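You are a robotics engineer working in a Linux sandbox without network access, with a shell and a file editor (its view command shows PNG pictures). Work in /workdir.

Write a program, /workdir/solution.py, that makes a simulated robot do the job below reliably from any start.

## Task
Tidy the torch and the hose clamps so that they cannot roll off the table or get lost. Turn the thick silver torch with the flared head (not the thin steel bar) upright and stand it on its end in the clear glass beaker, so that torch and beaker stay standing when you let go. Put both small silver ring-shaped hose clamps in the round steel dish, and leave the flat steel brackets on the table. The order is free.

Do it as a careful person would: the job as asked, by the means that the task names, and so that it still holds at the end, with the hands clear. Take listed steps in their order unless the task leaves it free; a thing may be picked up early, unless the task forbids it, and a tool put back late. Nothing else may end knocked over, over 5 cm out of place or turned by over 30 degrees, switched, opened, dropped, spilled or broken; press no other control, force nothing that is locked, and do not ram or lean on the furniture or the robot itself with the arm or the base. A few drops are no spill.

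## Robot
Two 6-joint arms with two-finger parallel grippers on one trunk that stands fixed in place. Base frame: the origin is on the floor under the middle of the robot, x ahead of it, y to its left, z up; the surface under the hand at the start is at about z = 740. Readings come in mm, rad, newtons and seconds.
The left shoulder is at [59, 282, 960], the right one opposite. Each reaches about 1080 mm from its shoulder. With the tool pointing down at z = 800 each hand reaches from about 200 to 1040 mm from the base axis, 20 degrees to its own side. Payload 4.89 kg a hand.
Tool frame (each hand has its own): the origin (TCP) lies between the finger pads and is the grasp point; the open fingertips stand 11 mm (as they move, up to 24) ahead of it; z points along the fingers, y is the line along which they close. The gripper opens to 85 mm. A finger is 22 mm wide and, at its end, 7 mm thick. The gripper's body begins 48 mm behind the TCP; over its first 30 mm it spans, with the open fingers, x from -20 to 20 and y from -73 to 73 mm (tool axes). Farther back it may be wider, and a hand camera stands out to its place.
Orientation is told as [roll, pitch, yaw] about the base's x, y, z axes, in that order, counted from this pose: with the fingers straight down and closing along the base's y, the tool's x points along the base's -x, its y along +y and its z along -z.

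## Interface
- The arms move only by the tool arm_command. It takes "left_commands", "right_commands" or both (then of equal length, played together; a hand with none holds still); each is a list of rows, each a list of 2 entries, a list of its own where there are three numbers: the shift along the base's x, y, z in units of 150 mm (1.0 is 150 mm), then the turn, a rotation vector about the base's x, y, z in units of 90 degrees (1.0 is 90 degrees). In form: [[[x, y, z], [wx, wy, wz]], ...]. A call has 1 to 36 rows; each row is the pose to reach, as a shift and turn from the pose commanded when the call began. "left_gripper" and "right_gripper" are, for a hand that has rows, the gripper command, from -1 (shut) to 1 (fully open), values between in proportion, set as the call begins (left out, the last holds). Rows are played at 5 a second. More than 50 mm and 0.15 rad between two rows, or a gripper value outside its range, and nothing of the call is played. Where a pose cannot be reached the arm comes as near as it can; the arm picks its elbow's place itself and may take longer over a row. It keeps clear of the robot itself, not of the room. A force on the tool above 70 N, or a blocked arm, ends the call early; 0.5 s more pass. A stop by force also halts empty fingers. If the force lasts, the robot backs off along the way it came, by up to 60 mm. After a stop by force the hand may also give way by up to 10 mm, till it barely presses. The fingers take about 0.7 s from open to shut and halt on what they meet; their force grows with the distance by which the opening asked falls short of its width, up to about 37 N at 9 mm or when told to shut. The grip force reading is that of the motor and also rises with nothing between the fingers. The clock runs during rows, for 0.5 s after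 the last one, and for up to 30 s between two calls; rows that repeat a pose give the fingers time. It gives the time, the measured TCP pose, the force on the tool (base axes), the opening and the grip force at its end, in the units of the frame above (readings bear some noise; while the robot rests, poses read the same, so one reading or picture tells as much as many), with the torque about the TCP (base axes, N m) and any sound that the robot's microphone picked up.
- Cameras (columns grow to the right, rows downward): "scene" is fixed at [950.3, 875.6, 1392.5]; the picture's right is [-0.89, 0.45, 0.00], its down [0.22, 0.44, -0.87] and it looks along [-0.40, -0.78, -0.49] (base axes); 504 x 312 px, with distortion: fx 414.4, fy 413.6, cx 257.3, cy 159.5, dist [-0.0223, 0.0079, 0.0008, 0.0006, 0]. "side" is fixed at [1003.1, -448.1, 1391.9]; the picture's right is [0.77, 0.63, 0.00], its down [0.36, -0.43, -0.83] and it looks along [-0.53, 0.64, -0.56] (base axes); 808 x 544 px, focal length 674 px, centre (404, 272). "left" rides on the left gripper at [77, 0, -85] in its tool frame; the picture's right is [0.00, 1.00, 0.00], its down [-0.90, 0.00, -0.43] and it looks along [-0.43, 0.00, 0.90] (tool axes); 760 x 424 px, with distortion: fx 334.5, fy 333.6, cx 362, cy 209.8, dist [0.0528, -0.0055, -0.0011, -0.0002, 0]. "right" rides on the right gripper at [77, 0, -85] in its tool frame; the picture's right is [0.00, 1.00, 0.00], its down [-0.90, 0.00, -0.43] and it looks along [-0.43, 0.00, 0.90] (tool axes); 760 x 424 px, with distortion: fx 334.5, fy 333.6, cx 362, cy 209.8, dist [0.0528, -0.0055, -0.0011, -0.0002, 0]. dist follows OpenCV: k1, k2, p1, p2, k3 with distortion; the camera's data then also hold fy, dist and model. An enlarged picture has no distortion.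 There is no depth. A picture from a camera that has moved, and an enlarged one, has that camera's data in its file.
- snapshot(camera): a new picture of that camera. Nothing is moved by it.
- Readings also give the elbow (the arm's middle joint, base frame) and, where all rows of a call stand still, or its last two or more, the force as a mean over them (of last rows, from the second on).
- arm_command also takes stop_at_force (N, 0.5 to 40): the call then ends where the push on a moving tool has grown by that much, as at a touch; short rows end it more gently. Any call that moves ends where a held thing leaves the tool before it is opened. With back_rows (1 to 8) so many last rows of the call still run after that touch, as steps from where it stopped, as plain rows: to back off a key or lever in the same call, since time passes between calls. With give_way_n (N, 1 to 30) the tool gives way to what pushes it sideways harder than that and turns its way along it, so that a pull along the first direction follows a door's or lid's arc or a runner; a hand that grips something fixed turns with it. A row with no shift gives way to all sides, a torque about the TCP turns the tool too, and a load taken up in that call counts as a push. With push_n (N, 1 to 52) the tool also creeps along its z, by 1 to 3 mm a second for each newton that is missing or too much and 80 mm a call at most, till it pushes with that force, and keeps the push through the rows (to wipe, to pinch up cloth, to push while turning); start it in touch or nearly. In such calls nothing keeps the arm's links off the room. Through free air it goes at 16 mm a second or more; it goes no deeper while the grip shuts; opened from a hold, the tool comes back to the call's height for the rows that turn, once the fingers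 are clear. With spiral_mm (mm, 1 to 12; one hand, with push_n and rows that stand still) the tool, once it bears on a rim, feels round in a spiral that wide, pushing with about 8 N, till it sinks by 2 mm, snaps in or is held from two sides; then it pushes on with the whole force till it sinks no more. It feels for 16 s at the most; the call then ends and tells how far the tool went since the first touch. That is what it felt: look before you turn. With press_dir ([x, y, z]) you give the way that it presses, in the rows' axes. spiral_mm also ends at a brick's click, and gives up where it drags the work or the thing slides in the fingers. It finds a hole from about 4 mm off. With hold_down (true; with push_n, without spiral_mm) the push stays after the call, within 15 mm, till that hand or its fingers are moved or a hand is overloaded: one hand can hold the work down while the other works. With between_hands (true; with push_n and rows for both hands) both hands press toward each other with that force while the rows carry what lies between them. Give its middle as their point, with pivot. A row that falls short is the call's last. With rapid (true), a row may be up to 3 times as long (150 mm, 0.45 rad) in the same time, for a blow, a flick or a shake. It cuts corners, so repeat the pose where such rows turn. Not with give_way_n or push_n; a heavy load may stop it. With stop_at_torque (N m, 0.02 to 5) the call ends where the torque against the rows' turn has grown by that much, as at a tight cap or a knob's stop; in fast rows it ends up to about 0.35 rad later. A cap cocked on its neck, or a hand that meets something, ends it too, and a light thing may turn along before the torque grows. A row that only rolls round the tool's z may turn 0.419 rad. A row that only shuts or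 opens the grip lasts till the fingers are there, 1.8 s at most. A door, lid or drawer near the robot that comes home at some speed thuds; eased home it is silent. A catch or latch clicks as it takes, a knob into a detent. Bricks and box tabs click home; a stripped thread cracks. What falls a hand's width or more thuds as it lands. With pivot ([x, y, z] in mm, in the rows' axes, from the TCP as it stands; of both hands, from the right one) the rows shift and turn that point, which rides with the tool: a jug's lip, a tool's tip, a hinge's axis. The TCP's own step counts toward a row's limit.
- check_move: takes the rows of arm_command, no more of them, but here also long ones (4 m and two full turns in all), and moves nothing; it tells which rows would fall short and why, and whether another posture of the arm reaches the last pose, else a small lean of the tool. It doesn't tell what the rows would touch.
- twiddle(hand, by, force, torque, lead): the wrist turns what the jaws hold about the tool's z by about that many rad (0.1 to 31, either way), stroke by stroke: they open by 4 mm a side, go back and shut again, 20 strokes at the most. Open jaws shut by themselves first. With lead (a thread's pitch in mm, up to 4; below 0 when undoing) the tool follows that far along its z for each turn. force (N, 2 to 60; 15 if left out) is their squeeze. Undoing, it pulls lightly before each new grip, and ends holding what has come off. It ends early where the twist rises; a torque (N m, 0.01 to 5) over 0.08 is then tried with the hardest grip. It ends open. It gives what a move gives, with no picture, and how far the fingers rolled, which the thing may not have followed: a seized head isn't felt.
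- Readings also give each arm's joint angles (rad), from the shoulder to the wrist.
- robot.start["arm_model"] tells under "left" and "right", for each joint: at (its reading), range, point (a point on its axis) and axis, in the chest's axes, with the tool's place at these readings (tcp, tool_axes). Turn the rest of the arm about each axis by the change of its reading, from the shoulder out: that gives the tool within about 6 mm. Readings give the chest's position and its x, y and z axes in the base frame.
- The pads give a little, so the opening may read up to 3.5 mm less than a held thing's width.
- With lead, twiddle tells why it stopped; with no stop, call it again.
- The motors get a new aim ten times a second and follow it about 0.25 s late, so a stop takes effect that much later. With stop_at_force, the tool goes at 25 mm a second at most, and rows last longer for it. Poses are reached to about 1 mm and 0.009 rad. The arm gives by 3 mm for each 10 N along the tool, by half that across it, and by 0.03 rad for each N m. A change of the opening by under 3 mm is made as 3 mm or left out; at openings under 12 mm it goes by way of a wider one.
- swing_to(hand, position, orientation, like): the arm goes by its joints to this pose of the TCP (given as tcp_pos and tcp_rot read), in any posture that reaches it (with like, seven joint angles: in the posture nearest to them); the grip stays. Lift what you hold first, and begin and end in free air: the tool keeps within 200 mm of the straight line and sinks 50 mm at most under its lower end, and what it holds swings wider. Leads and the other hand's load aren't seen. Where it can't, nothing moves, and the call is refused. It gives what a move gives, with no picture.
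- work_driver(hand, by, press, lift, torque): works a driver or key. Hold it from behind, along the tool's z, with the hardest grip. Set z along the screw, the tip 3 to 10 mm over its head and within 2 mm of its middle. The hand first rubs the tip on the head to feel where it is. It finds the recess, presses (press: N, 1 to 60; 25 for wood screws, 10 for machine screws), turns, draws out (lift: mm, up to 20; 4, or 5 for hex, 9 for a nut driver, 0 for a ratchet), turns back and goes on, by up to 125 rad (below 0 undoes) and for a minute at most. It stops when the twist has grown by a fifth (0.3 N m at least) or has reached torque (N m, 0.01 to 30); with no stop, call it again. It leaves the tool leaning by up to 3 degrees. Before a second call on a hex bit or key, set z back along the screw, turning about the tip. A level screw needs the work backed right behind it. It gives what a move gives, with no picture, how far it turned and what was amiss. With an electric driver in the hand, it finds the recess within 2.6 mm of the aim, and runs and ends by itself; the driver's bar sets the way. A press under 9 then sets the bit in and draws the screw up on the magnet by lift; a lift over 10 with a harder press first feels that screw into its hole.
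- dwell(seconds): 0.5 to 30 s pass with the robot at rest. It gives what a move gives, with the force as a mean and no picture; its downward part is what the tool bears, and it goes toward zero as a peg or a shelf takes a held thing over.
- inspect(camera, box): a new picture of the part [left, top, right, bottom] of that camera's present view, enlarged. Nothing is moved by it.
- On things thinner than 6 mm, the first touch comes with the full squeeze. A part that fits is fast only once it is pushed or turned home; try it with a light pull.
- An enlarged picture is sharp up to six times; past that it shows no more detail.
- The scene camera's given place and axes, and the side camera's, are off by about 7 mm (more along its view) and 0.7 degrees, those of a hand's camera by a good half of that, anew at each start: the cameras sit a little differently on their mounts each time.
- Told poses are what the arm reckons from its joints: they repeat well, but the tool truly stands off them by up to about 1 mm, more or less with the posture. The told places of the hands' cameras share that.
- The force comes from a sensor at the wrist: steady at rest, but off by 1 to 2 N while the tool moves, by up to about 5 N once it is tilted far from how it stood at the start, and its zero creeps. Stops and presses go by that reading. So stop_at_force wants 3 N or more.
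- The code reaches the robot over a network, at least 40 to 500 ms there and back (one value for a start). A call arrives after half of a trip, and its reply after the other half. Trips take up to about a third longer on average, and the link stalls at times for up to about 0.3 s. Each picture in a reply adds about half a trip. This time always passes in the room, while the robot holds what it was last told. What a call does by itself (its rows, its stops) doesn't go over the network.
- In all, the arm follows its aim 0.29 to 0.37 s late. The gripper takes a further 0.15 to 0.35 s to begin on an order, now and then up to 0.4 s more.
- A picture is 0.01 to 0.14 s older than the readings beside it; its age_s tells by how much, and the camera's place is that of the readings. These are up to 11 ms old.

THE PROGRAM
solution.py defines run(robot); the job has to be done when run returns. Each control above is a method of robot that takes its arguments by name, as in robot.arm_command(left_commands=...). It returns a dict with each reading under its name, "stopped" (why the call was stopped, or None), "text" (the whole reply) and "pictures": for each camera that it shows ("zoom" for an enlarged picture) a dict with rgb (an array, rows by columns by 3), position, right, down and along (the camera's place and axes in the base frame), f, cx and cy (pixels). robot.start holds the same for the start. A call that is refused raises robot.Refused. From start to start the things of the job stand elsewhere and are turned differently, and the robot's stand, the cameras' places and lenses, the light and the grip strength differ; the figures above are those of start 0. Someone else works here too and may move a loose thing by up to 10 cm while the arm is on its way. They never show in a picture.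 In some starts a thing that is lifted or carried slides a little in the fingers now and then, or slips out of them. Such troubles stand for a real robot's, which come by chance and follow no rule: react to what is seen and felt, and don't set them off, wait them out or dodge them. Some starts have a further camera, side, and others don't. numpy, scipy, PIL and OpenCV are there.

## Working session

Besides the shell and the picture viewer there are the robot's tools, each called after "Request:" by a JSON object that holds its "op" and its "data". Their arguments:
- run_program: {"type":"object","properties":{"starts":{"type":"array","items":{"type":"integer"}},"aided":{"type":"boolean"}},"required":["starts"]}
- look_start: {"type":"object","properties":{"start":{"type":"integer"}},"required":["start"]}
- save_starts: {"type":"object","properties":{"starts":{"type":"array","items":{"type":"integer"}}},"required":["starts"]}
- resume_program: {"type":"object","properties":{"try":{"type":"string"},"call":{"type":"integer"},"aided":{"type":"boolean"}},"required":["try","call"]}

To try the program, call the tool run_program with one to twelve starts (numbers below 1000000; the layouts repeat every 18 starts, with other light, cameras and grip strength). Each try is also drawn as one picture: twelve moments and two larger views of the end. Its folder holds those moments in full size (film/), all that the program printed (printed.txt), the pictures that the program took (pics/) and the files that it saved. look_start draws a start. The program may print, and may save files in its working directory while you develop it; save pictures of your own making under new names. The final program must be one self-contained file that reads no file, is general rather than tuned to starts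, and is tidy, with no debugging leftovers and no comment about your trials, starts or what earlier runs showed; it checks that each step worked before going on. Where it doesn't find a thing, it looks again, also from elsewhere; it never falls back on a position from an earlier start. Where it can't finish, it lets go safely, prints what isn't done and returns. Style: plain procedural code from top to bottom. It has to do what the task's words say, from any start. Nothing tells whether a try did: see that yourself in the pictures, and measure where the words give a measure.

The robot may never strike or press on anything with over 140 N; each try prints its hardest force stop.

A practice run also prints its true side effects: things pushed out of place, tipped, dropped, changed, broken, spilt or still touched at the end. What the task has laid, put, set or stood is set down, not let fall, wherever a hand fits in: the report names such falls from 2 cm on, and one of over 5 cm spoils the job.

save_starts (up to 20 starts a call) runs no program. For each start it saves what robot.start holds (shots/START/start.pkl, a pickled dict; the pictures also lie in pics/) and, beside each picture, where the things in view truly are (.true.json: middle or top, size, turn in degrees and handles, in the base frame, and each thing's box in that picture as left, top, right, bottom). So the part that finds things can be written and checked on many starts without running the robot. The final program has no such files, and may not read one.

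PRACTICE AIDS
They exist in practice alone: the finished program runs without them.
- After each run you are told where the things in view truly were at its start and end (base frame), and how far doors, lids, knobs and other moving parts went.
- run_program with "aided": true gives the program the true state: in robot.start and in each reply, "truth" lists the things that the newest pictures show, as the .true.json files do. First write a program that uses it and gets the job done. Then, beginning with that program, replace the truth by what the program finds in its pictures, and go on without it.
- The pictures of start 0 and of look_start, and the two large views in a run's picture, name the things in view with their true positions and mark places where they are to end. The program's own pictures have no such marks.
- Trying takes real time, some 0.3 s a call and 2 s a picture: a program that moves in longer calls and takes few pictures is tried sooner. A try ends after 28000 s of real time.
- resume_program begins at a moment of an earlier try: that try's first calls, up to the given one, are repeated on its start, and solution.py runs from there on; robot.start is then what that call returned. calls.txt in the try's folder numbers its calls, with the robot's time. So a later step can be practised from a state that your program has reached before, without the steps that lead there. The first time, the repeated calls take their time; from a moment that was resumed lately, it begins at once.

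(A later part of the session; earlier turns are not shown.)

```bash
cd /workdir && grep -n -v -E "check|  go |^[0-9.]+ go " runs/016_start12/dbg.txt | cut -c1-330 | awk 'NR>=1' | grep -n -E "clamp grip|DROPPED|force|left the|touch|IN DISH" | cut -c1-330 | head -80
```

```text
49:67:66.8 IN DISH []
56:75:70.3 clamp grip left [926.55, 207.75, 768.91, 1.26, 0.0] 41 True 6.13
67:89:91.8 DROPPED 0.29 [-104.87, -19.02] [[[974.0, 250.0, 746.0], 136.0, 180], [[954.0, 134.0, 751.0], -104.0, 12]]
78:102:102.8 IN DISH []
91:116:107.5 clamp grip left [943.35, 118.73, 774.4, -0.59, -0.26] 13 True -1.4
97:123:116.0 clamp grip left [937.79, 128.4, 773.57, -1.15, -0.14] 13 True 17.52
107:135:132.5 IN DISH []
114:143:137.2 clamp grip left [974.75, 251.62, 770.99, -0.04, -0.26] 41 True -2.74
124:155:155.9 IN DISH []
131:163:158.6 clamp grip left [966.54, 261.59, 770.22, -0.08, -0.14] 41 True 6.53
141:175:176.7 IN DISH []
148:183:180.0 clamp grip left [966.55, 287.38, 770.22, -0.49, -0.14] 41 True 9.29
153:189:184.0 clamp grip left [965.74, 285.82, 770.22, 0.01, -0.14] 41 True -1.48
164:203:202.9 DROPPED 0.27 [-117.9, -35.92] [[[832.0, 231.0, 753.0], 141.0, 90], [[952.0, 131.0, 750.0], -99.0, 10]]
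175:216:213.5 IN DISH []
194:236:217.2 clamp grip left [942.89, 115.42, 771.82, -0.52, -0.26] 13 True -6.36
199:242:223.9 clamp grip left [935.83, 124.18, 772.11, -1.08, -0.14] 13 True 11.66
209:254:240.4 IN DISH []
216:262:244.8 clamp grip left [948.54, 135.62, 773.12, -0.87, -0.38] 41 True 6.37
223:271:255.2   mv left [948.8, 134.8, 771.7, -0.87, -0.39] [948.8, 134.8, 771.7] F [0.2, 0.1, 1.1] o 6.0 stopped in row 2 (left hand): the held thing left the tool; the commanded pose is now the  
226:274:261.0 IN DISH []
233:282:263.9 clamp grip left [956.81, 168.04, 769.27, 0.31, -0.14] 13 True 21.79
238:288:269.4 clamp grip left [960.52, 149.43, 771.94, -0.43, -0.38] 41 True 2.58
245:297:279.2   mv left [961.0, 149.3, 774.2, -0.43, -0.39] [961.0, 149.3, 774.2] F [-0.7, -0.8, 1.3] o 17.7 stopped in row 2 (left hand): the force on the tool passed its limit at 70 N (the readings ['stops so far: 1, the hardest at 70 N']
248:300:285.2 IN DISH []
255:308:288.3 clamp grip left [969.88, 163.02, 770.99, 0.0, -0.26] 41 True -1.42
263:318:303.1   mv left [969.5, 161.6, 860.0, 0.0, -0.26] [969.6, 161.8, 859.6] F [-0.5, -0.5, 0.5] o 0.0 stopped in row 9 (left hand): the held thing left the tool; the commanded pose is now the  ['stops so far: 1, the hardest at 70 N']
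266:321:307.9 IN DISH []
303:361:322.3 clamp grip left [848.21, 181.37, 779.57, -0.38, 0.0] 41 True 5.73
308:367:326.6 IN DISH []
324:384:330.2 clamp grip left [849.34, 182.48, 778.3, 0.2, 0.0] 41 True 25.56
329:390:336.2 IN DISH []
501:574:402.8 clamp grip left [831.63, 198.1, 776.96, 0.8, 0.0] 13 True 13.54
507:581:412.8 IN DISH []
523:598:418.4 clamp grip left [849.08, 182.93, 778.76, -0.28, 0.0] 41 True 8.7
528:604:424.1 IN DISH []
565:643:434.0 clamp grip left [848.54, 181.18, 778.86, -0.17, 0.0] 41 True 13.44
570:649:440.8 IN DISH []
```

```bash
cd /workdir && sed -n 255,320p runs/016_start12/dbg.txt | cut -c1-300
```

```text
240.4 go left [897.16, 192.29, 959.18, -0.77, -0.1] 3
244.8   mv left [897.16, 192.29, 959.18, -0.77, -0.1] [897.1, 193.1, 958.9] F [-0.7, -0.5, 1.1] o 85.2  
244.8   pic 51 left [959.0, 133.0, 754.0] [['torch', [648.0, -240.0, 762.0], -156.0, 0], ['beaker', [614.0, -485.0, 787.0], 40.0, 0], [' clamp', [832.0, 231.0, 753.0], 141.0, 90], ['s dish', [518.0, 90.0, 761.0], -52.0, 0], [' clamp', [946.0, 126.0, 749.0], -83.0, 8]]
244.8 glance clamp [[0.6600000262260437, [953.66, 129.48, 754.0, 0.0]], [0.5899999737739563, [937.01, 148.35, 788.0, 0.0]], [0.4300000071525574, [803.16, 116.18, 754.0, 0.0]], [0.41999998688697815, [804.01, 132.25, 788.0, 0.0]], [0.4000000059604645, [806.66, 139.98, 754.0, 0.0]], [0.3899999856948852
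244.8   pic 52 left [954.0, 129.0, 754.0, 0.0] [['torch', [648.0, -240.0, 762.0], -156.0, 0], ['beaker', [614.0, -485.0, 787.0], 40.0, 0], [' clamp', [832.0, 231.0, 753.0], 141.0, 90], ['s dish', [518.0, 90.0, 761.0], -52.0, 0], [' clamp', [946.0, 126.0, 749.0], -83.0, 8]]
244.8 lifted [-0.19, 0.43, 1.72, 0.09, 0.11] 0.93 0.59
244.8 clamp [952.76, 130.65, 755.72] 2.02 rim 0.93 housing 0.6600000262260437 light 0.79 127.19999694824219
244.8 clamp grip left [948.54, 135.62, 773.12, -0.87, -0.38] 41 True 6.37
244.8 check every row is in reach [0.09, 0.94, 0.0, 0.67, 1.69, 1.51, -0.68]
248.9   mv left [948.54, 135.62, 833.12, -0.87, -0.38] [948.5, 135.1, 833.3] F [-0.2, -1.1, 0.8] o 66.3  
248.9   pic 53 left [953.0, 131.0, 756.0, 2.0] [['torch', [648.0, -240.0, 762.0], -156.0, 0], ['beaker', [614.0, -485.0, 787.0], 40.0, 0], [' clamp', [832.0, 231.0, 753.0], 141.0, 90], ['s dish', [518.0, 90.0, 761.0], -52.0, 0], [' clamp', [946.0, 126.0, 749.0], -83.0, 8]]
248.9 lifted [-0.59, -0.23, 0.59, 0.07, 0.1] 0.87 0.51
248.9 clamp [952.82, 129.69, 754.59] 2.02 rim 0.87 housing 0.6200000047683716 light 0.76 104.8499984741211
248.9 go left [948.6, 134.66, 816.99, -0.87, -0.38] 3
250.7   mv left [948.6, 134.66, 816.99, -0.87, -0.38] [948.7, 134.2, 816.9] F [-0.2, -0.6, 0.7] o 66.3  
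253.8   mv left [948.6, 134.66, 771.99, -0.87, -0.38] [948.2, 135.4, 772.8] F [0.3, -0.9, 1.5] o 66.3  
255.2   mv left [948.8, 134.8, 771.7, -0.87, -0.39] [948.8, 134.8, 771.7] F [0.2, 0.1, 1.1] o 6.0 stopped in row 2 (left hand): the held thing left the tool; the commanded pose is now the  
257.9   mv left [948.5, 134.9, 771.8, -0.87, -0.39] [948.5, 134.9, 771.8] F [0.5, -1.2, 0.7] o 66.3  
261.0   mv left [948.5, 134.9, 900.0, -0.87, -0.39] [948.5, 134.9, 900.2] F [1.6, -1.5, 0.0] o 66.3  
261.0 IN DISH []
261.0 go left [915.47, 206.57, 959.18, -1.12, -0.1] 3
263.9   mv left [915.47, 206.57, 959.18, -1.12, -0.1] [915.6, 206.6, 959.2] F [0.3, -0.8, 1.0] o 85.2  
263.9   pic 54 left [953.0, 130.0, 754.0] [['torch', [648.0, -240.0, 762.0], -156.0, 0], ['beaker', [614.0, -485.0, 787.0], 40.0, 0], [' clamp', [832.0, 231.0, 753.0], 141.0, 90], ['s dish', [518.0, 90.0, 761.0], -52.0, 0], [' clamp', [966.0, 139.0, 749.0], -35.0, 7]]
263.9 glance clamp [[0.7400000095367432, [965.87, 147.06, 754.0, 0.0]], [0.4699999988079071, [957.62, 162.38, 788.0, 0.0]], [0.44999998807907104, [807.12, 193.88, 788.0, 0.0]], [0.4399999976158142, [796.47, 184.16, 754.0, 0.0]], [0.4300000071525574, [809.22, 134.38, 788.0, 0.0]], [0.3899999856948852
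263.9   pic 55 left [966.0, 147.0, 754.0, 0.0] [['torch', [648.0, -240.0, 762.0], -156.0, 0], ['beaker', [614.0, -485.0, 787.0], 40.0, 0], [' clamp', [832.0, 231.0, 753.0], 141.0, 90], ['s dish', [518.0, 90.0, 761.0], -52.0, 0], [' clamp', [966.0, 139.0, 749.0], -35.0, 7]]
263.9 lifted [0.43, -0.4, 1.08, -0.07, 0.08] 0.91 0.74
263.9 clamp [966.65, 146.53, 754.0] 1.88 rim 0.74 housing 0.5799999833106995 light 0.89 100.91000366210938
263.9 clamp grip left [956.81, 168.04, 769.27, 0.31, -0.14] 13 True 21.79
263.9 check every row is in reach [0.07, 1.03, 0.0, 0.5, 1.58, 1.48, -1.04]
269.4   mv left [956.81, 168.04, 829.27, 0.31, -0.14] [956.6, 167.8, 829.3] F [-0.2, 0.1, 1.1] o 66.3  
269.4   pic 56 left [967.0, 147.0, 754.0, 2.0] [['torch', [648.0, -240.0, 762.0], -156.0, 0], ['beaker', [614.0, -485.0, 787.0], 40.0, 0], [' clamp', [832.0, 231.0, 753.0], 141.0, 90], ['s dish', [518.0, 90.0, 761.0], -52.0, 0], [' clamp', [966.0, 139.0, 749.0], -35.0, 7]]
269.4 lifted [0.13, 0.24, 0.54, -0.08, 0.08] 0.87 0.59
269.4 clamp [966.46, 146.72, 754.54] 5.38 rim 0.87 housing 0.5699999928474426 light 0.94 88.2300033569336
269.4 clamp grip left [960.52, 149.43, 771.94, -0.43, -0.38] 41 True 2.58
269.4 check every row is in reach [0.15, 1.25, 0.0, 0.41, 1.79, 1.63, 0.45]
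272.9   mv left [960.52, 149.43, 831.94, -0.43, -0.38] [960.9, 150.3, 832.7] F [0.2, -0.1, -0.3] o 66.3  
272.9   pic 57 left [966.0, 147.0, 755.0, 5.0] [['torch', [648.0, -240.0, 762.0], -156.0, 0], ['beaker', [614.0, -485.0, 787.0], 40.0, 0], [' clamp', [832.0, 231.0, 753.0], 141.0, 90], ['s dish', [518.0, 90.0, 761.0], -52.0, 0], [' clamp', [966.0, 139.0, 749.0], -35.0, 7]]
272.9 lifted [-0.29, -0.15, -0.63, -0.08, 0.06] 0.83 0.53
272.9 clamp [966.61, 146.38, 754.0] 5.45 rim 0.83 housing 0.4300000071525574 light 1.03 95.73999786376953
272.9 go left [960.67, 149.09, 816.4, -0.43, -0.38] 3
274.7   mv left [960.67, 149.09, 816.4, -0.43, -0.38] [960.3, 148.6, 815.7] F [0.0, -1.3, 1.1] o 66.3  
277.8   mv left [960.67, 149.09, 771.4, -0.43, -0.38] [960.5, 149.0, 771.5] F [-0.3, -0.9, 1.1] o 66.3  
279.2   mv left [961.0, 149.3, 774.2, -0.43, -0.39] [961.0, 149.3, 774.2] F [-0.7, -0.8, 1.3] o 17.7 stopped in row 2 (left hand): the force on the tool passed its limit at 70 N (the readings ['stops so far: 1, the hardest at 70 N']
282.1   mv left [960.9, 149.1, 774.4, -0.43, -0.39] [960.9, 149.1, 774.4] F [-0.3, -0.6, 0.9] o 66.9  ['stops so far: 1, the hardest at 70 N']
285.2   mv left [960.9, 149.1, 900.0, -0.43, -0.39] [960.9, 149.4, 899.8] F [0.0, -1.1, 0.2] o 66.9  ['stops so far: 1, the hardest at 70 N']
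285.2 IN DISH []
285.2 go left [909.51, 209.99, 959.18, -0.84, -0.1] 3
288.3   mv left [909.51, 209.99, 959.18, -0.84, -0.1] [909.4, 209.8, 959.7] F [0.5, -0.6, 0.8] o 85.2  ['stops so far: 1, the hardest at 70 N']
288.3   pic 58 left [967.0, 146.0, 754.0] [['torch', [648.0, -240.0, 762.0], -156.0, 0], ['beaker', [614.0, -485.0, 787.0], 40.0, 0], [' clamp', [832.0, 231.0, 753.0], 141.0, 90], ['s dish', [518.0, 90.0, 761.0], -52.0, 0], [' clamp', [981.0, 156.0, 746.0], 7.0, 0]]
288.3 glance clamp [[0.8600000143051147, [973.59, 162.95, 754.0, 0.0]], [0.6399999856948853, [956.18, 179.15, 788.0, 0.0]], [0.4300000071525574, [802.09, 111.15, 754.0, 0.0]], [0.4300000071525574, [804.28, 134.35, 788.0, 0.0]], [0.38999998569488525, [807.78, 156.75, 788.0, 0.0]], [0.3600000143051147
288.3   pic 59 left [974.0, 163.0, 754.0, 0.0] [['torch', [648.0, -240.0, 762.0], -156.0, 0], ['beaker', [614.0, -485.0, 787.0], 40.0, 0], [' clamp', [832.0, 231.0, 753.0], 141.0, 90], ['s dish', [518.0, 90.0, 761.0], -52.0, 0], [' clamp', [981.0, 156.0, 746.0], 7.0, 0]]
288.3 lifted [1.02, 0.03, 0.38, 0.01, 0.03] 0.93 0.92
288.3 clamp [974.39, 163.02, 754.0] 0.0 rim 0.92 housing 0.6299999952316284 light 0.91 71.0
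288.3 clamp grip left [969.88, 163.02, 770.99, 0.0, -0.26] 41 True -1.42
288.3 check every row is in reach [0.07, 0.98, 0.0, 0.61, 1.66, 1.5, -0.77]
293.2   mv left [969.88, 163.02, 830.99, 0.0, -0.26] [970.1, 163.4, 830.6] F [0.0, -0.4, 1.7] o 66.3  ['stops so far: 1, the hardest at 70 N']
293.2   pic 60 left [974.0, 163.0, 754.0, 0.0] [['torch', [648.0, -240.0, 762.0], -156.0, 0], ['beaker', [614.0, -485.0, 787.0], 40.0, 0], [' clamp', [832.0, 231.0, 753.0], 141.0, 90], ['s dish', [518.0, 90.0, 761.0], -52.0, 0], [' clamp', [981.0, 156.0, 746.0], 7.0, 0]]
293.2 lifted [-0.4, -1.29, -1.75, 0.01, -0.0] 0.83 0.79
293.2 clamp [974.02, 161.99, 754.0] 6.21 rim 0.79 housing 0.550000011920929 light 0.98 56.560001373291016
293.2 go left [969.51, 161.99, 815.99, 0.0, -0.26] 3
295.0   mv left [969.51, 161.99, 815.99, 0.0, -0.26] [969.4, 162.1, 816.4] F [-0.3, -0.3, 1.2] o 66.3  ['stops so far: 1, the hardest at 70 N']
298.3   mv left [969.51, 161.99, 770.99, -0.0, -0.26] [969.5, 161.5, 771.0] F [0.0, -0.4, 1.0] o 66.3  ['stops so far: 1, the hardest at 70 N']
300.8   mv left [969.5, 161.6, 771.0, 0.0, -0.26] [969.5, 161.6, 771.0] F [0.1, -0.6, 0.8] o 40.8  ['stops so far: 1, the hardest at 70 N']
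303.1   mv left [969.5, 161.6, 860.0, 0.0, -0.26] [969.6, 161.8, 859.6] F [-0.5, -0.5, 0.5] o 0.0 stopped in row 9 (left hand): the held thing left the tool; the commanded pose is now the  ['stops so far: 1, the hardest at 70 N']
306.0   mv left [969.7, 161.8, 859.6, 0.0, -0.25] [969.7, 161.8, 859.6] F [-0.6, -0.3, 0.6] o 67.2  ['stops so far: 1, the hardest at 70 N']
307.9   mv left [969.7, 161.8, 900.0, 0.0, -0.25] [969.3, 161.9, 900.1] F [-0.8, -0.9, 0.0] o 67.2  ['stops so far: 1, the hardest at 70 N']
```

```bash
cd /workdir && sed -n 355,392p runs/016_start12/dbg.txt | cut -c1-420; ls runs/016_start12/pics | sed -n 60,85p
```

```text
322.3   mv left [914.89, 157.33, 899.32, -1.17, -0.1] [915.0, 156.5, 898.9] F [1.3, 0.0, 0.9] o 85.2  ['stops so far: 1, the hardest at 70 N']
322.3   pic 71 left [934.0, 112.0, 754.0] [['torch', [648.0, -240.0, 762.0], -156.0, 0], ['beaker', [614.0, -485.0, 787.0], 40.0, 0], [' clamp', [832.0, 231.0, 753.0], 141.0, 90], ['s dish', [518.0, 90.0, 761.0], -52.0, 0], [' clamp', [850.0, 186.0, 754.0], -2.0, 141]]
322.3 glance clamp [[0.5899999737739563, [846.44, 178.88, 754.0, 0.0]], [0.4300000071525574, [806.54, 153.68, 754.0, 0.0]], [0.41999998688697815, [809.46, 133.3, 788.0, 0.0]], [0.4099999964237213, [816.46, 158.5, 788.0, 0.0]], [0.4000000059604645, [800.94, 139.68, 754.0, 0.0]], [0.38999998569488525, [808.76, -2.5, 788.0, 0.0]], [0.3799999952316284, [940.24, 204.08, 754.0, 0.0]], [0.3700000047683716, [855.66, 188.6, 7
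322.3   pic 72 left [846.0, 179.0, 754.0, 0.0] [['torch', [648.0, -240.0, 762.0], -156.0, 0], ['beaker', [614.0, -485.0, 787.0], 40.0, 0], [' clamp', [832.0, 231.0, 753.0], 141.0, 90], ['s dish', [518.0, 90.0, 761.0], -52.0, 0], [' clamp', [850.0, 186.0, 754.0], -2.0, 141]]
322.3 lifted [0.16, -0.25, 10.66, 0.07, -0.09] 0.88 0.63
322.3 clamp [848.21, 181.37, 764.66] 2.51 rim 0.88 housing 0.7599999904632568 light 0.73 14.619999885559082
322.3 clamp grip left [848.21, 181.37, 779.57, -0.38, 0.0] 41 True 5.73
322.3 check every row is in reach [0.13, 1.1, 0.0, 0.52, 1.67, 1.49, -1.05]
326.6   mv left [848.21, 181.37, 839.57, -0.38, 0.0] [848.2, 181.6, 839.5] F [0.6, -0.5, 0.7] o 66.0  ['stops so far: 1, the hardest at 70 N']
326.6   pic 73 left [848.0, 181.0, 765.0, 3.0] [['torch', [648.0, -240.0, 762.0], -156.0, 0], ['beaker', [614.0, -485.0, 787.0], 40.0, 0], [' clamp', [832.0, 231.0, 753.0], 141.0, 90], ['s dish', [518.0, 90.0, 761.0], -52.0, 0], [' clamp', [850.0, 186.0, 754.0], -2.0, 141]]
326.6 lifted [-3.23, -1.05, 11.45, -0.42, -0.08] 0.49 0.34
326.6 clamp [852.03, 175.57, 754.0] 2.79 rim 0.34 housing 0.7599999904632568 light 0.7 14.970000267028809
326.6 IN DISH []
326.6 go left [822.35, 200.32, 973.95, -0.63, 0.15] 3
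330.2   mv left [822.35, 200.32, 973.95, -0.63, 0.15] [822.1, 200.1, 974.5] F [0.9, 0.2, 0.0] o 85.2  ['stops so far: 1, the hardest at 70 N']
330.2   pic 74 left [848.0, 181.0, 754.0] [['torch', [648.0, -240.0, 762.0], -156.0, 0], ['beaker', [614.0, -485.0, 787.0], 40.0, 0], [' clamp', [832.0, 231.0, 753.0], 141.0, 90], ['s dish', [518.0, 90.0, 761.0], -52.0, 0], [' clamp', [850.0, 186.0, 754.0], -2.0, 141]]
330.2 glance clamp [[0.5, [801.25, 187.75, 754.0, 0.0]], [0.47999998927116394, [815.25, 153.45, 754.0, 0.0]], [0.4699999988079071, [806.21, 154.88, 788.0, 0.0]], [0.4699999988079071, [855.85, 181.45, 754.0, 0.0]], [0.4399999976158142, [795.01, 193.38, 788.0, 0.0]], [0.4300000071525574, [812.45, 117.05, 754.0, 0.0]], [0.41999998688697815, [802.01, 131.08, 788.0, 0.0]], [0.41999998688697815, [985.41, 281.58, 788.0, 0.0
330.2   pic 75 left [801.0, 188.0, 754.0, 0.0] [['torch', [648.0, -240.0, 762.0], -156.0, 0], ['beaker', [614.0, -485.0, 787.0], 40.0, 0], [' clamp', [832.0, 231.0, 753.0], 141.0, 90], ['s dish', [518.0, 90.0, 761.0], -52.0, 0], [' clamp', [850.0, 186.0, 754.0], -2.0, 141]]
330.2 lifted [2.8, 2.4, 9.71, -0.04, -0.08] 0.49 0.45
330.2 clamp [803.5, 190.6, 754.0] 6.07 rim 0.45 housing 0.800000011920929 light 0.37 19.719999313354492
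330.2   pic 76 left [815.0, 153.0, 754.0, 0.0] [['torch', [648.0, -240.0, 762.0], -156.0, 0], ['beaker', [614.0, -485.0, 787.0], 40.0, 0], [' clamp', [832.0, 231.0, 753.0], 141.0, 90], ['s dish', [518.0, 90.0, 761.0], -52.0, 0], [' clamp', [850.0, 186.0, 754.0], -2.0, 141]]
330.2 lifted [0.03, -0.04, -1.71, -0.06, -0.17] 0.49 0.46
330.2 clamp [815.31, 153.97, 754.0] 5.52 rim 0.46 housing 0.7900000214576721 light 0.21 21.690000534057617
330.2   pic 77 left [806.0, 155.0, 788.0, 0.0] [['torch', [648.0, -240.0, 762.0], -156.0, 0], ['beaker', [614.0, -485.0, 787.0], 40.0, 0], [' clamp', [832.0, 231.0, 753.0], 141.0, 90], ['s dish', [518.0, 90.0, 761.0], -52.0, 0], [' clamp', [850.0, 186.0, 754.0], -2.0, 141]]
330.2 lifted [4.65, -1.45, 20.21, 0.08, 0.47] 0.48 0.47
330.2 clamp [815.28, 153.95, 754.0] 5.59 rim 0.47 housing 0.7799999713897705 light 0.18 18.479999542236328
330.2   pic 78 left [856.0, 181.0, 754.0, 0.0] [['torch', [648.0, -240.0, 762.0], -156.0, 0], ['beaker', [614.0, -485.0, 787.0], 40.0, 0], [' clamp', [832.0, 231.0, 753.0], 141.0, 90], ['s dish', [518.0, 90.0, 761.0], -52.0, 0], [' clamp', [850.0, 186.0, 754.0], -2.0, 141]]
330.2 lifted [-3.92, -0.65, 9.39, -0.57, 0.36] 0.78 0.38
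330.2 clamp [849.34, 182.48, 763.39] 2.86 rim 0.78 housing 0.7900000214576721 light 0.72 16.170000076293945
330.2 clamp grip left [849.34, 182.48, 778.3, 0.2, 0.0] 41 True 25.56
330.2 check every row is in reach [0.13, 0.87, 0.0, 0.73, 1.47, 1.65, -0.49]
336.2   mv left [849.34, 182.48, 838.3, 0.2, 0.0] [849.9, 183.0, 838.5] F [0.3, -0.2, 1.0] o 66.0  ['stops so far: 1, the hardest at 70 N']
336.2   pic 79 left [849.0, 182.0, 763.0, 3.0] [['torch', [648.0, -240.0, 762.0], -156.0, 0], ['beaker', [614.0, -485.0, 787.0], 40.0, 0], [' clamp', [832.0, 231.0, 753.0], 141.0, 90], ['s dish', [518.0, 90.0, 761.0], -52.0, 0], [' clamp', [850.0, 186.0, 754.0], -2.0, 141]]
336.2 lifted [-4.21, -3.16, 6.66, -0.25, -0.09] 0.4 0.34
336.2 clamp [848.27, 180.24, 754.0] 2.72 rim 0.34 housing 0.6800000071525574 light 0.57 17.049999237060547
336.2 IN DISH []
336.2 go left [818.56, 191.44, 973.95, -0.28, 0.15] 3
340.0   mv left [818.56, 191.44, 973.95, -0.28, 0.15] [818.3, 191.3, 973.4] F [0.7, 0.6, 0.4] o 85.2  ['stops so far: 1, the hardest at 70 N']
073_zoom.png
075_zoom.json
075_zoom.png
080_zoom.json
080_zoom.png
083_zoom.json
083_zoom.png
092_zoom.json
092_zoom.png
093_zoom.json
093_zoom.png
097_zoom.json
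097_zoom.png
106_zoom.json
106_zoom.png
107_zoom.json
107_zoom.png
110_zoom.json
110_zoom.png
119_zoom.json
119_zoom.png
120_zoom.json
120_zoom.png
123_zoom.json
123_zoom.png
127_zoom.json
```

```bash
cd /workdir && cat src/fit.py src/search.py src/circles.py
```

```text
# ---------------------------------------------------------------- fitting outlines to a picture

def edge_support(shot, field, curves):
    """For curves of points in space, how well the picture's edges run along each piece; 1 at best."""
    pixels = project(shot, curves)
    steps = np.diff(pixels, axis=-2)
    middles = pixels[..., 1:, :] - steps / 2
    seen = ndimage.map_coordinates(field, [middles[..., 1], middles[..., 0]], order=1)
    return (seen * np.exp(-2j * np.arctan2(-steps[..., 1], steps[..., 0]))).real


def best_fit(shot, outline, start, spread, pull=0.0):
    """The values near start for which outline(values) lies best on the picture's edges, and their score."""
    sharp = edge_field(shot["rgb"], 0.015)
    dice = np.random.default_rng(0)
    start, spread = np.array(start, float), np.array(spread, float)
    tries = start + spread * dice.uniform(-1, 1, (1500, len(start)))
    for blur in (3.0, 2.5, 2.0, 1.5, 1.2, 1.0, 1.0):
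        field = ndimage.gaussian_filter(sharp, blur)
        scores = np.mean([edge_support(shot, field, curves).mean((1, 2)) for curves in outline(tries)], axis=0)
        order = np.argsort(pull * (((tries - start) / spread) ** 2).sum(1) - scores)
        best, score = tries[order[0]], scores[order[0]]
        elite = tries[order[:25]]
        mixes = elite[dice.integers(25, size=(3, 400))]
        jitter = spread * dice.normal(0, 0.015 * blur, mixes[0].shape)
        tries = np.r_[elite, mixes[0] + 0.4 * (mixes[1] - mixes[2]) + jitter]
    return best, score


def torch_outline(shot, faces, alongs):
    """The two sides and the crosswise lines of torches, each given by its head's face and its way to the tail."""
    to_camera = shot["place"] - faces
    level = (to_camera * alongs).sum(1, keepdims=True)
    front = to_camera - level * alongs
    distance = np.linalg.norm(front, axis=1, keepdims=True)
    front /= distance
    frames = np.stack([alongs, front, np.cross(alongs, front)], 1)

    def on_surface(stations, angles):
        radii = np.interp(stations, *TORCH_SHAPE)
        local = np.stack(np.broadcast_arrays(stations, radii * np.cos(angles), radii * np.sin(angles)), -1)
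        return faces[:, None, None] + local @ frames[:, None]

    stations = np.linspace(3, 162, 54)
    radii = np.interp(stations, *TORCH_SHAPE)
    graze = np.arccos(np.clip((radii + np.gradient(radii, stations) * (level - stations)) / distance, -1, 1))
    sides = on_surface(stations, np.stack([graze, -graze], 1))
    lines = on_surface(TORCH_LINES[:, None], np.linspace(-1.3, 1.3, 12)[None, None, :])
    return sides, lines


def lying(values):
    """Face and way to the tail of torches that lie with their middle at x, y and their head towards yaw."""
    x, y, yaw = np.transpose(values)
    along = -np.stack([np.cos(yaw), np.sin(yaw), 0 * yaw + TORCH_SLOPE], -1)
    return np.stack([x, y, 0 * x + TABLE + 19], -1) - TORCH_LENGTH / 2 * along, along


def standing(values):
    """Face and way to the tail of torches that stand on the beaker's floor at x, y."""
    return np.c_[values, np.full(len(values), BEAKER_FLOOR)], np.tile(UP, (len(values), 1))


def in_hand(tcp, frame, values):
    """Face and way to the tail of held torches.

    Each is upright when the tool's pitch is lean; its face is then ahead, aside and drop from the TCP.
    """
    lean, ahead, aside, drop = np.transpose(values)
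    upright = frame @ np.swapaxes(axes(np.c_[np.zeros((len(lean), 4)), lean]), 1, 2)
    return tcp + np.einsum("nij,jn->ni", upright, [ahead, aside, -drop]), upright[:, :, 2]


def fit_rims(shot, rims, guess, spread):
    """The common centre of level circles (radius, height), and its score over their part in the picture."""
    def outline(centres):
        return [rim_outline(np.c_[centres, np.full(len(centres), height)], radius) for radius, height in rims]

    centre, score = best_fit(shot, outline, guess[:2], [spread, spread])
    pixels = project(shot, outline(centre[None]))
    shown = ((pixels > 0) & (pixels < shot["rgb"].shape[1::-1])).all(-1).mean()
    return centre, score / max(shown, 0.6)


def rim_outline(centres, radius):
    return centres[:, None, None] + radius * np.array([heading(angle) for angle in np.linspace(0, 2 * np.pi, 73)])


def with_housing(shot, centre, score):
    """The clamp with this rim, and the rim's score if the screw's housing shows as a knot of edges beside it."""
    view, inside = top_view(shot, centre[2] - 3, centre[:2] - 36, centre[:2] + 36, 0.3)
    busy = abs(edge_field(view, 0.05)) * inside
    x, y = 0.3 * np.mgrid[:len(busy), :busy.shape[1]] - 36

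    def box(angle):
        out, aside = x * np.cos(angle) + y * np.sin(angle), y * np.cos(angle) - x * np.sin(angle)
        return (abs(out - 25) < 3.5) & (abs(aside) < 12)

    knot, direction = max((busy[box(angle)].mean(), angle) for angle in np.radians(np.arange(0, 360, 4)))
    light = np.median(against_wood(shot, view[(abs(x) < 21) & (abs(y) < 21)])[0])
    DBG("clamp", centre, direction, "rim", score, "housing", knot, "light", light, np.median(view[box(direction)]))
    steel = light > 0.3 or np.median(view[box(direction)]) > 45
    return np.r_[centre, direction], score if knot > 0.35 and steel else 0


def measure_clamp_in_dish(shot, guess):
    radius, height, _ = RIMS["clamp in dish"]
    centre, score = fit_rims(shot, [(radius, height)], guess, 8)
    return with_housing(shot, np.r_[centre, height], score)


def measure_clamp(shot, guess):
    """The clamp near the guess; the size and shape of its rim tell whether it lies or leans on something."""
    radius, height, _ = RIMS["clamp"]
    start = cast(shot, project(shot, guess[:3]), height)
    level, score = fit_rims(shot, [(radius, height)], start, 8)
    steps = np.array([[1, 0, 0], [0, 1, 0], (shot["place"] - start) / (shot["place"][2] - height)])

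    def outline(tries):
        tilts = Rotation.from_rotvec(np.c_[tries[:, 3:], np.zeros(len(tries))]).inv().as_matrix()
        return [(start + tries[:, :3] @ steps)[:, None, None] + rim_outline(np.zeros((1, 3)), radius) @ tilts[:, None]]

    fits = [best_fit(shot, outline, [0, 0, rise, 0, 0], spread, 0.01)
            for rise, spread in ((28, [7, 7, 28, 0.05, 0.05]), (8, [5, 5, 10, 0.45, 0.45]))]
    change, propped = max(fits, key=lambda fit: fit[1])
    DBG("lifted", change, propped, score)
    if propped > max(score + 0.04, 0.74) and (change[2] > 5 or score < 0.6):
        return with_housing(shot, start + [*change[:2], max(change[2], 0)] @ steps, propped)
    return with_housing(shot, np.r_[level, height], score)


def measure_dish(shot, guess):
    radius, height, _ = RIMS["dish"]
    centre, score = fit_rims(shot, [(radius, height), (70, height), (62.5, DISH_FLOOR + 1)], guess, 16)
    DBG("dish", centre, score)
    return np.r_[centre, height, 0], score


def measure_beaker(shot, guess):
    radius, height, _ = RIMS["beaker"]
    centre, score = fit_rims(shot, [(radius, height)], guess, 10)
    DBG("beaker", centre, score)
    return np.r_[centre, height, 0], score


def measure_torch(shot, guess):
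    """The lying torch near the guess; its score is low unless the head fits clearly better at one end."""
    along = heading(guess[3])
    steps = np.array([along, np.cross(UP, along), UP])
    fits = []
    for yaw in (guess[3], guess[3] + np.pi):
        start = np.r_[guess[:2], yaw]
        change, score = best_fit(shot, lambda tries: torch_outline(shot, *lying(start + tries @ steps)),
                                 [0, 0, 0], [34, 8, 0.16])
        fits.append((score, *(start + change @ steps)))
    score, x, y, yaw = max(fits)
    DBG("torch", fits)
    return np.array([x, y, guess[2], wrap(yaw)]), min(score, 0.22 + score - min(fits)[0])


# For each kind of thing: how much of the picture is enlarged, how it is measured, and the score that it needs.
MEASURES = {"clamp": (42, measure_clamp, 0.6), "clamp in dish": (42, measure_clamp_in_dish, 0.6),
            "dish": (100, measure_dish, 0.52), "beaker": (60, measure_beaker, 0.68),
            "torch": (125, measure_torch, 0.3)}

# ---------------------------------------------------------------- looking for things

def map_table(shots):
    """Note the table's outline and the dark things on it: where no picture shows anything bright."""
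    cell, lit, wood = 4.0, False, False
    for shot in shots:
        view, inside = top_view(shot, TABLE + 30, *AREA, cell)
        light, warm = against_wood(shot, view)
        lit = lit | (inside & (light > np.where(warm > 0.45, 0.42, 0.8)))
        view, inside = top_view(shot, TABLE, *AREA, cell)
        light, warm = against_wood(shot, view)
        wood = wood | ndimage.binary_opening(inside & (light > 0.6) & (warm > 0.6), np.ones((5, 5)))
    top = np.zeros(wood.shape, np.uint8)
    cv2.fillConvexPoly(top, cv2.convexHull(cv2.findNonZero(wood.astype(np.uint8))), 1)
    dark = ndimage.binary_opening(~lit & ndimage.binary_erosion(top, iterations=6), np.ones((4, 4)))
    DBG_map = cv2.imwrite("map.png", (top * 100 + dark * 155).astype(np.uint8))

    def distance_to(cells):
        away = cell * ndimage.distance_transform_edt(~cells)
        return lambda xy: ndimage.map_coordinates(away, np.moveaxis(xy - AREA[0], -1, 0) / cell,
                                                  order=1, mode="nearest")

    clutter["dark things"] = (distance_to(dark), TABLE + 58)
    places["from edge"] = distance_to(top == 0)


def survey(robot):
    """Look the table over with both hands: set the cameras right, map it and collect hints."""
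    shots = []
    for hand, side in SIDE.items():
        park(robot, OTHER[hand])
        middle, near = np.array([540, 330 * side, TABLE]), []
        for yaw, pitch, distance in ((0, 0.25, 500), (1.4, 0, 380), (0, -0.15, 330), (-1.4, 0, 380)):
            go(robot, hand, view_pose(hand, middle, yaw * side, pitch, distance), 85)
            near.append(take_picture(robot, hand))
        cameras[hand]["fix"] = mount_error(near, middle)
        shots += [mounted(shot, cameras[hand]["fix"]) for shot in near]
        for y, yaw in ((430, 0.3), (170, -0.3)):
            go(robot, hand, view_pose(hand, [900, y * side, TABLE], yaw * side, -0.1, 380))
            shots.append(take_picture(robot, hand))
    map_table(shots)
    for kind in ("clamp", "dish", "beaker", "torch"):
        guesses = [guess for shot in shots for guess in guesses_in(shot, kind)]
        votes = [sum(score ** 4 for score, other in guesses if np.linalg.norm(other[:2] - guess[:2]) < 12)
                 for _, guess in guesses]
        hints[kind] = []
        for _, guess in (guesses[n] for n in np.argsort(votes)[::-1]):
            if all(np.linalg.norm(guess[:2] - hint[:2]) > 50 for hint in hints[kind]):
                hints[kind].append(guess)
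        hints[kind] = hints[kind][:5]
        DBG("hints", kind, hints[kind], sorted(votes)[::-1][:8])


def confirm(robot, hand, kind, guess, least=None):
    """Measure a thing from where the hand is; None if it is not at the guess.

    Where the hand hides part of a thing that is already known, a lower score is given as least.
    """
    half, measure, needed = MEASURES[kind]
    thing, score = measure(take_picture(robot, hand, guess, half), guess)
    if score < (least or needed):
        return None
    places[kind] = thing
    if kind in ("dish", "beaker"):
        radius, height, _ = RIMS[kind]
        obstacles[kind] = round_obstacle(thing, radius + 4, height + 1)
    return thing


def glance(robot, hand, kind, spot, half=150):
    """The things of this kind that show round a spot from where the hand is, one by one."""
    shot = take_picture(robot, hand, spot, half)
    guesses = guesses_in(shot, kind) + (guesses_in(shot, "raised clamp") if kind == "clamp" else [])
    guesses.sort(key=lambda guess: -guess[0])
    DBG("glance", kind, guesses)
    guesses = [guess for _, guess in guesses if np.linalg.norm(guess[:2] - spot[:2]) < 2 * half]
    if kind.startswith("clamp") and "dish" in places:
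        guesses = [guess for guess in guesses
                   if (np.linalg.norm(guess[:2] - places["dish"][:2]) < 72) == (kind == "clamp in dish")]
    for guess in guesses[:5 if kind.startswith("clamp") else 2]:
        thing = confirm(robot, hand, kind, guess)
        if thing is not None:
            yield thing


def hands_near(spot):
    """Both hands, the one that gets to the spot more easily first."""
    return sorted(SIDE, key=lambda hand: np.linalg.norm(here(hand)[:2] - spot[:2]) - SIDE[hand] * spot[1])


def look_at(robot, spot, yaw, distance):
    """Bring a camera over the spot; gives the hand that carries it, or None."""
    busy = [hand for hand in SIDE if loads[hand]]
    for hand in busy or hands_near(spot):
        for pitch, turn in itertools.product((0.15, -0.1, -0.35), (0, -0.6, 0.6)):
            pose = view_pose(hand, spot, yaw + turn, pitch, distance)
            pose[2] = max(pose[2], 985 if busy else 0)
            if margin_of(hand, pose) > 0.05:
                park(robot, OTHER[hand])
                if go(robot, hand, pose, 85):
                    return hand
                if busy and not holding(hand):
                    return None
    return None


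def find(robot, kind, ignore=()):
    """Search where the thing was seen last, then at the hints, then all over; gives it or None."""
    views = []
    if kind in places:
        views += [(places[kind], 330), (places[kind] + [40, 50, 0, 1.1], 260), (places[kind] - [40, 50, 0, 1.1], 260)]
    views += [(hint, 330) for hint in hints[kind]]
    views += [(hint + [0, 0, 0, turn], 240) for hint in hints[kind][:2] for turn in (1.1, -1.1)]
    views += [((x, y, 0, 0.3 * np.sign(y)), 330) for y in (170, 570, -170, -570) for x in (420, 640, 860)]
    was_busy = any(loads.values())
    for (x, y, _, direction), distance in views:
        spot = np.array([x, y, height_of(kind)])
        hand = look_at(robot, spot, wrap(2 * direction) / 2, distance)
        if was_busy and not any(holding(hand) for hand in SIDE):
            return None
        for thing in glance(robot, hand, kind, spot, 190 if kind in ("dish", "torch") else 150) if hand else ():
            if all(np.linalg.norm(thing[:2] - other[:2]) > 10 for other in ignore):
                return thing
    return None


def find_again(robot, hand, kind):
    """Look for a thing that may have been moved: first from where this hand is, then from elsewhere."""
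    thing = next(glance(robot, hand, kind, places[kind], 190), None)
    return find(robot, kind) if thing is None else thing


def hands_for(*things):
    """Both hands, the one on the side of these things first."""
    return sorted(SIDE, key=lambda hand: -SIDE[hand] * sum(thing[1] for thing in things))

# ---------------------------------------------------------------- guessing where things are

def edge_field(rgb, faint):
    """Edges as complex numbers: twice their direction, and a size that levels off above faint."""
    logs = cv2.GaussianBlur(np.log(rgb.astype(np.float32) + 12), (0, 0), 0.8)
    slopes = (cv2.Sobel(logs, -1, 0, 1) + 1j * cv2.Sobel(logs, -1, 1, 0)) / 8
    squares = (slopes ** 2).mean(-1)
    return squares / (abs(squares) + faint ** 2)


def circle_scores(field, radius):
    """For each cell, how well edges run along the circle of this radius (in cells) around it; 1 at best."""
    reach = int(radius + 4)
    rows, columns = np.mgrid[-reach:reach + 1, -reach:reach + 1]
    weight = np.exp(-0.5 * ((np.hypot(rows, columns) - radius) / 0.9) ** 2)
    pattern = weight * np.exp(-2j * np.arctan2(columns, rows)) / weight.sum()
    return signal.fftconvolve(field, pattern.astype(np.complex64), "same").real


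def footprint(shot, height):
    """Corners of the part of the work area that the picture may show on a level plane."""
    rows, columns = shot["rgb"].shape[:2]
    corners = cast(shot, [[0, 0], [columns, 0], [0, rows], [columns, rows]], height)[:, :2]
    return np.maximum(corners.min(0), AREA[0]), np.minimum(corners.max(0), AREA[1])


def peaks_in(scores, least, apart):
    cells = np.argwhere((scores > least) & (scores == ndimage.maximum_filter(scores, apart)))
    return sorted(map(tuple, cells), key=lambda cell: -scores[cell])[:8]


def round_guesses(shot, kind):
    """Scores and places of level circles like the rim of this kind of thing."""
    radius, height, cell = RIMS[kind]
    low, high = footprint(shot, height)
    view, inside = top_view(shot, height, low, high, cell)
    scores = circle_scores(edge_field(view, 0.025) * inside, radius / cell)
    if kind in ("clamp", "raised clamp"):
        bright = cv2.dilate(against_wood(shot, view)[0], np.ones((9, 9), np.uint8)) > 0.4
        scores *= cv2.blur(bright.astype(np.float32), (int(2 * radius / cell),) * 2) > 0.3
    peaks = peaks_in(scores, 0.35, int(radius / cell))
    return [(scores[at], np.r_[low + cell * np.array(at), height, 0]) for at in peaks]


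def torch_guesses(shot):
    """Scores, places and directions of long strips of steel."""
    low, high = footprint(shot, TABLE + 20)
    view, inside = top_view(shot, TABLE + 20, low, high, 2.0)
    light, warm = against_wood(shot, view)
    busy = cv2.blur(abs(edge_field(view, 0.04)), (5, 5))
    steel = np.clip(1.3 - 1.3 * warm, 0, 1) * (light > 0.45) * np.minimum(2.5 * busy, 1) * inside
    no_wood = ((warm < 0.5) | (light < 0.4)) * 0.8 * inside
    x, y = 2.0 * np.mgrid[-45:46, -45:46]
    yaws, scores = np.arange(0, np.pi, np.pi / 24), []
    for yaw in yaws:
        along, across = abs(x * np.cos(yaw) + y * np.sin(yaw)), abs(y * np.cos(yaw) - x * np.sin(yaw))
        core, flanks = (along < 80) & (across < 10), (along < 80) & (across > 20) & (across < 32)
        scores.append(signal.fftconvolve(steel, core / core.sum(), "same")
                      - signal.fftconvolve(no_wood, flanks / flanks.sum(), "same"))
    best, turn = np.max(scores, 0), np.argmax(scores, 0)
    peaks = peaks_in(best, 0.4, 45)
    return [(best[at], np.r_[low + 2.0 * np.array(at), TABLE + 20, yaws[turn[at]]]) for at in peaks]


def height_of(kind):
    return RIMS[kind][1] if kind in RIMS else TABLE + 20


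def guesses_in(shot, kind):
    low, high = footprint(shot, height_of(kind))
    if (high - low).min() < 40:
        return []
    return torch_guesses(shot) if kind == "torch" else round_guesses(shot, kind)
```

```bash
cd /workdir && grep -l "Not done" runs/*/printed.txt; grep -h "Not done" runs/*/printed.txt | sort | uniq -c; ls runs | wc -l; grep -c "left the tool" runs/0{06,07,08,09,10,11,12,13,14}_*/calls.txt | awk -F: '{s+=$2; if ($2>0) n++} END {print s, n, NR}'; head -5 runs/014_start219811/calls.txt | cut -c1-250; cat ev.py
```

```text
runs/014_start219811/printed.txt
runs/015_start13/printed.txt
runs/015_start4/printed.txt
runs/016_start12/printed.txt
runs/016_start13/printed.txt
runs/016_start16/printed.txt
runs/016_start9/printed.txt
      1 Not done: only 0 of the 2 hose clamps could be seen in the dish.
      6 Not done: only 1 of the 2 hose clamps could be seen in the dish.
90
0  69
1 3.4 s arm_command
2 5.3 s arm_command
3 5.4 s inspect
4 9.2 s arm_command
5 9.2 s inspect
import sys,re,glob,numpy as np
for d in sorted(sum([glob.glob('runs/'+a) for a in sys.argv[1:]],[])):
    L=open(d+'/dbg.txt').read().splitlines();out=[];prev=0
    cnt=lambda k:sum(bool(re.match(r'\S+ '+k,l)) for l in L)
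    for i,l in enumerate(L):
        w=l.split()
        if 'left the tool' in l: out.append('SLIP@%s %s'%(w[0],re.findall(r'\[[^\]]*\]',l)[1]))
        elif 'stopped in' in l and not (i+1<len(L) and 'touched' in L[i+1]): out.append('STOP@%s z%s'%(w[0],re.findall(r'\[[^\]]*\]',l)[1].split()[-1][:-1]))
        elif 'NO ROUTE' in l: out.append('noroute@'+w[0])
        elif 'REFUSED' in l or 'check refused' in l: out.append('REFUSED@'+w[0])
        elif w[1]=='check' and 'fall short' in l: out.append('short@'+w[0])
        elif w[1]=='shift': out.append('shift@'+w[0])
        elif w[1]=='mv' and l.rstrip().endswith("']"): out.append('TXT@%s %s'%(w[0],l[l.rindex("['"):][:70]))
    H=[re.findall(r'-?[\d.]+',l)[1:6] for l in L if ' hold [' in l]
    print(d[5:],L[-1],'grips',cnt('clamp grip'),cnt('torch grip'),'glances',cnt('glance'),'|',' '.join(out[:14]))
    print('     hold',' '.join('%.0f/%.0f/%.0f:%s'%(float(h[0]),float(h[1]),float(h[3]),h[4]) for h in H),'stands',[l.split()[2] for l in L if ' stands ' in l],
      'touch',[round(float(l.split()[2])-float(l.split()[3])) if 'None' not in l else None for l in L if ' touched ' in l])
```

```bash
cd /workdir && cat > t_miss.py <<'E'
import glob,re,numpy as np
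M=[]
for f in glob.glob('runs/0*/dbg.txt'):
    for l in open(f):
        w=l.split()
        if len(w)>2 and w[1]=='mv' and 'stopped' not in l:
            a=re.findall(r'\[([^\]]*)\]',l)
            g=np.array(a[0].split(','),float);p=np.array(a[1].split(','),float)
            o=float(re.search(r' o ([\d.]+)',l).group(1))
            if 764<g[2]<778 and 64<o<68 and np.abs(g[:3]-p).max()>0: M.append(np.linalg.norm(g[:3]-p))
M=np.array(M);print(len(M),np.percentile(M,[50,90,99,100]))
E
python t_miss.py; cat src/camera.py | sed -n 1,139p; cat build.py
```

```text
130 [0.48969352 0.91297098 1.84203657 2.80296272]
# ---------------------------------------------------------------- pictures

def mounted(shot, fix):
    """The picture with its camera shifted and turned by fix (mm, rad, in the camera's axes)."""
    frame = shot["frame"] @ Rotation.from_rotvec(fix[3:]).as_matrix()
    return dict(shot, frame=frame, place=shot["place"] + shot["frame"] @ fix[:3])


def to_shot(picture):
    frame = np.array([picture["right"], picture["down"], picture["along"]], float).T
    return dict(rgb=np.asarray(picture["rgb"], np.uint8), place=np.array(picture["position"], float), frame=frame,
                f=picture["f"], centre=np.array([picture["cx"], picture["cy"]]))


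def learn_camera(hand, picture):
    shot, (tcp, frame) = to_shot(picture), tool(hand)
    cameras[hand] = dict(shot, place=(shot["place"] - tcp) @ frame, frame=frame.T @ shot["frame"], fix=np.zeros(6))


def view_pose(hand, target, yaw, pitch, distance):
    """The pose from which the hand's camera looks at the target from this distance."""
    camera = cameras[hand]
    ahead = camera["place"] + distance * camera["frame"][:, 2]
    return np.r_[np.asarray(target[:3]) - axes([0, 0, 0, yaw, pitch]) @ ahead, yaw, pitch]


def take_picture(robot, hand, target=None, half=None):
    """A picture from the hand's camera: all of it, or what lies within half of the target."""
    camera, (tcp, frame) = cameras[hand], tool(hand)
    whole = np.array(camera["rgb"].shape[1::-1])
    corner, size = np.zeros(2), whole
    if target is not None:
        point = (target[:3] - tcp) @ frame
        depth = max((point - camera["place"]) @ camera["frame"][:, 2], 1)
        size = whole * np.clip(2 * half * camera["f"] / depth / whole[1], 1 / 6, 1)
        corner = np.clip(project(camera, point) - size / 2, 0, whole - size)
    reply = robot.inspect(camera=hand, box=[int(round(edge)) for edge in (*corner, *(corner + size))])
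    DBG_pic(hand, reply, target)
    return mounted(to_shot(reply["pictures"]["zoom"]), camera["fix"])


def project(shot, points):
    local = (np.asarray(points) - shot["place"]) @ shot["frame"]
    return shot["f"] * local[..., :2] / np.maximum(local[..., 2:], 1.0) + shot["centre"]


def cast(shot, pixels, height):
    """Where the rays through the pixels meet the level plane at this height."""
    flat = (np.asarray(pixels, float) - shot["centre"]) / shot["f"]
    rays = np.concatenate([flat, np.ones_like(flat[..., :1])], -1) @ shot["frame"].T
    return shot["place"] + rays * (height - shot["place"][2]) / np.minimum(rays[..., 2:], -0.05)


def top_view(shot, height, low, high, cell):
    """The picture redrawn on a level plane: rows run along x and columns along y, from low to high."""
    xs, ys = np.arange(low[0], high[0], cell), np.arange(low[1], high[1], cell)
    grid = np.stack(np.broadcast_arrays(xs[:, None], ys[None, :], height), -1)
    pixels = project(shot, grid).astype(np.float32)
    rgb = shot["rgb"].astype(np.float32)
    shrink = cell * shot["f"] / np.linalg.norm(grid[len(xs) // 2, len(ys) // 2] - shot["place"])
    if shrink > 1.3:
        rgb = cv2.GaussianBlur(rgb, (0, 0), 0.4 * shrink)
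    view = cv2.remap(rgb, pixels, None, cv2.INTER_LINEAR, borderMode=cv2.BORDER_REPLICATE)
    inside = ((pixels > 2) & (pixels < np.array(rgb.shape[1::-1]) - 3)).all(-1)
    return view, inside


def log_grey(rgb):
    return np.log(rgb.astype(np.float32).mean(-1) + 12)


def warmth(rgb):
    """How much redder than blue: high on the wood, near zero on steel and on black things."""
    rgb = rgb.astype(np.float32)
    return np.log((rgb[..., 0] + 12) / (rgb[..., 2] + 12))


def against_wood(shot, rgb):
    """Brightness and warmth of these colours, as shares of the wood's in this picture."""
    pixels = shot["rgb"][::3, ::3].reshape(-1, 3)
    grey, warm = log_grey(pixels), warmth(pixels)
    bright = grey > np.percentile(grey, 85) - 0.5
    wood = np.median(pixels[bright & (warm >= np.median(warm[bright]))], axis=0)
    return rgb.mean(-1) / max(wood.mean(), 1), warmth(rgb) / max(warmth(wood), 0.1)


def grain_matches(first, second, middle):
    """Pixel pairs at which two pictures show the same spot of the wood's grain."""
    low, half, reach = np.array(middle[:2]) - 300, 16, 22
    grains, woods = [], []
    for shot in (first, second):
        view, inside = top_view(shot, TABLE, low, low + 600, 1.0)
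        grey = log_grey(view)
        grains.append(cv2.GaussianBlur(grey, (0, 0), 1.2) - cv2.GaussianBlur(grey, (0, 0), 5))
        wood = inside & (grey > np.percentile(grey[inside], 80) - 0.6) & (abs(grains[-1]) < 0.2)
        woods.append(ndimage.minimum_filter(wood, 2 * half + 7))
    spots = []
    for i in range(half + reach, 600 - half - reach, 18):
        for j in range(half + reach, 600 - half - reach, 18):
            if not (woods[0][i, j] and woods[1][i, j]):
                continue
            wide = half + reach
            fit = cv2.matchTemplate(grains[1][i - wide:i + wide + 1, j - wide:j + wide + 1],
                                    grains[0][i - half:i + half + 1, j - half:j + half + 1], cv2.TM_CCOEFF_NORMED)
            if fit.max() > 0.65:
                spots.append([[i, j], [i, j] + peak_of(fit) - reach])
    spots = np.reshape(spots, (-1, 2, 2)) + low
    spots = np.concatenate([spots, np.full((len(spots), 2, 1), TABLE)], -1)
    return project(first, spots[:, 0]), project(second, spots[:, 1])


def peak_of(scores):
    """Row and column of the highest score, to a fraction of a cell."""
    i, j = np.unravel_index(np.argmax(scores), scores.shape)
    peak = np.array([i, j], float)
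    if 0 < i < scores.shape[0] - 1 and 0 < j < scores.shape[1] - 1:
        for axis, (a, b, c) in enumerate((scores[i - 1:i + 2, j], scores[i, j - 1:j + 2])):
            peak[axis] += 0.5 * (a - c) / min(a - 2 * b + c, -1e-9)
    return peak


def mount_error(shots, middle):
    """The shift and turn of a hand's camera that make its pictures of the table agree."""
    pairs = [(a, b, *grain_matches(a, b, middle)) for n, a in enumerate(shots) for b in shots[:n]]
    DBG("matches", [len(p[2]) for p in pairs])
    spread = np.array([5, 5, 6, 0.01, 0.01, 0.01])

    def misfit(scaled):
        fix = scaled * spread
        gaps = [cast(mounted(a, fix), at_a, TABLE) - cast(mounted(b, fix), at_b, TABLE) for a, b, at_a, at_b in pairs]
        return np.r_[np.concatenate(gaps)[:, :2].ravel(), scaled]

    scaled = np.zeros(6)
    for tolerance in (4, 0.8):
        scaled = optimize.least_squares(misfit, scaled, loss="cauchy", f_scale=tolerance).x
    DBG('mount', scaled * spread * [1, 1, 1, 57, 57, 57], np.median(abs(misfit(scaled))))
    return scaled * spread


import sys,re
final=len(sys.argv)>1
import os
parts=['head']+([] if final else ['dbg'])+['motion','camera','circles','fit','search','job']+(['test'] if os.environ.get('T') and not final else [])
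s='\n\n\n'.join(open(f'src/{n}.py').read().strip('\n') for n in parts)+'\n'
if final: s=''.join(l for l in s.splitlines(True) if not l.strip().startswith('DBG'))
compile(s,'solution.py','exec');open('solution.py','w').write(s);print(len(s.splitlines()),'lines')
```

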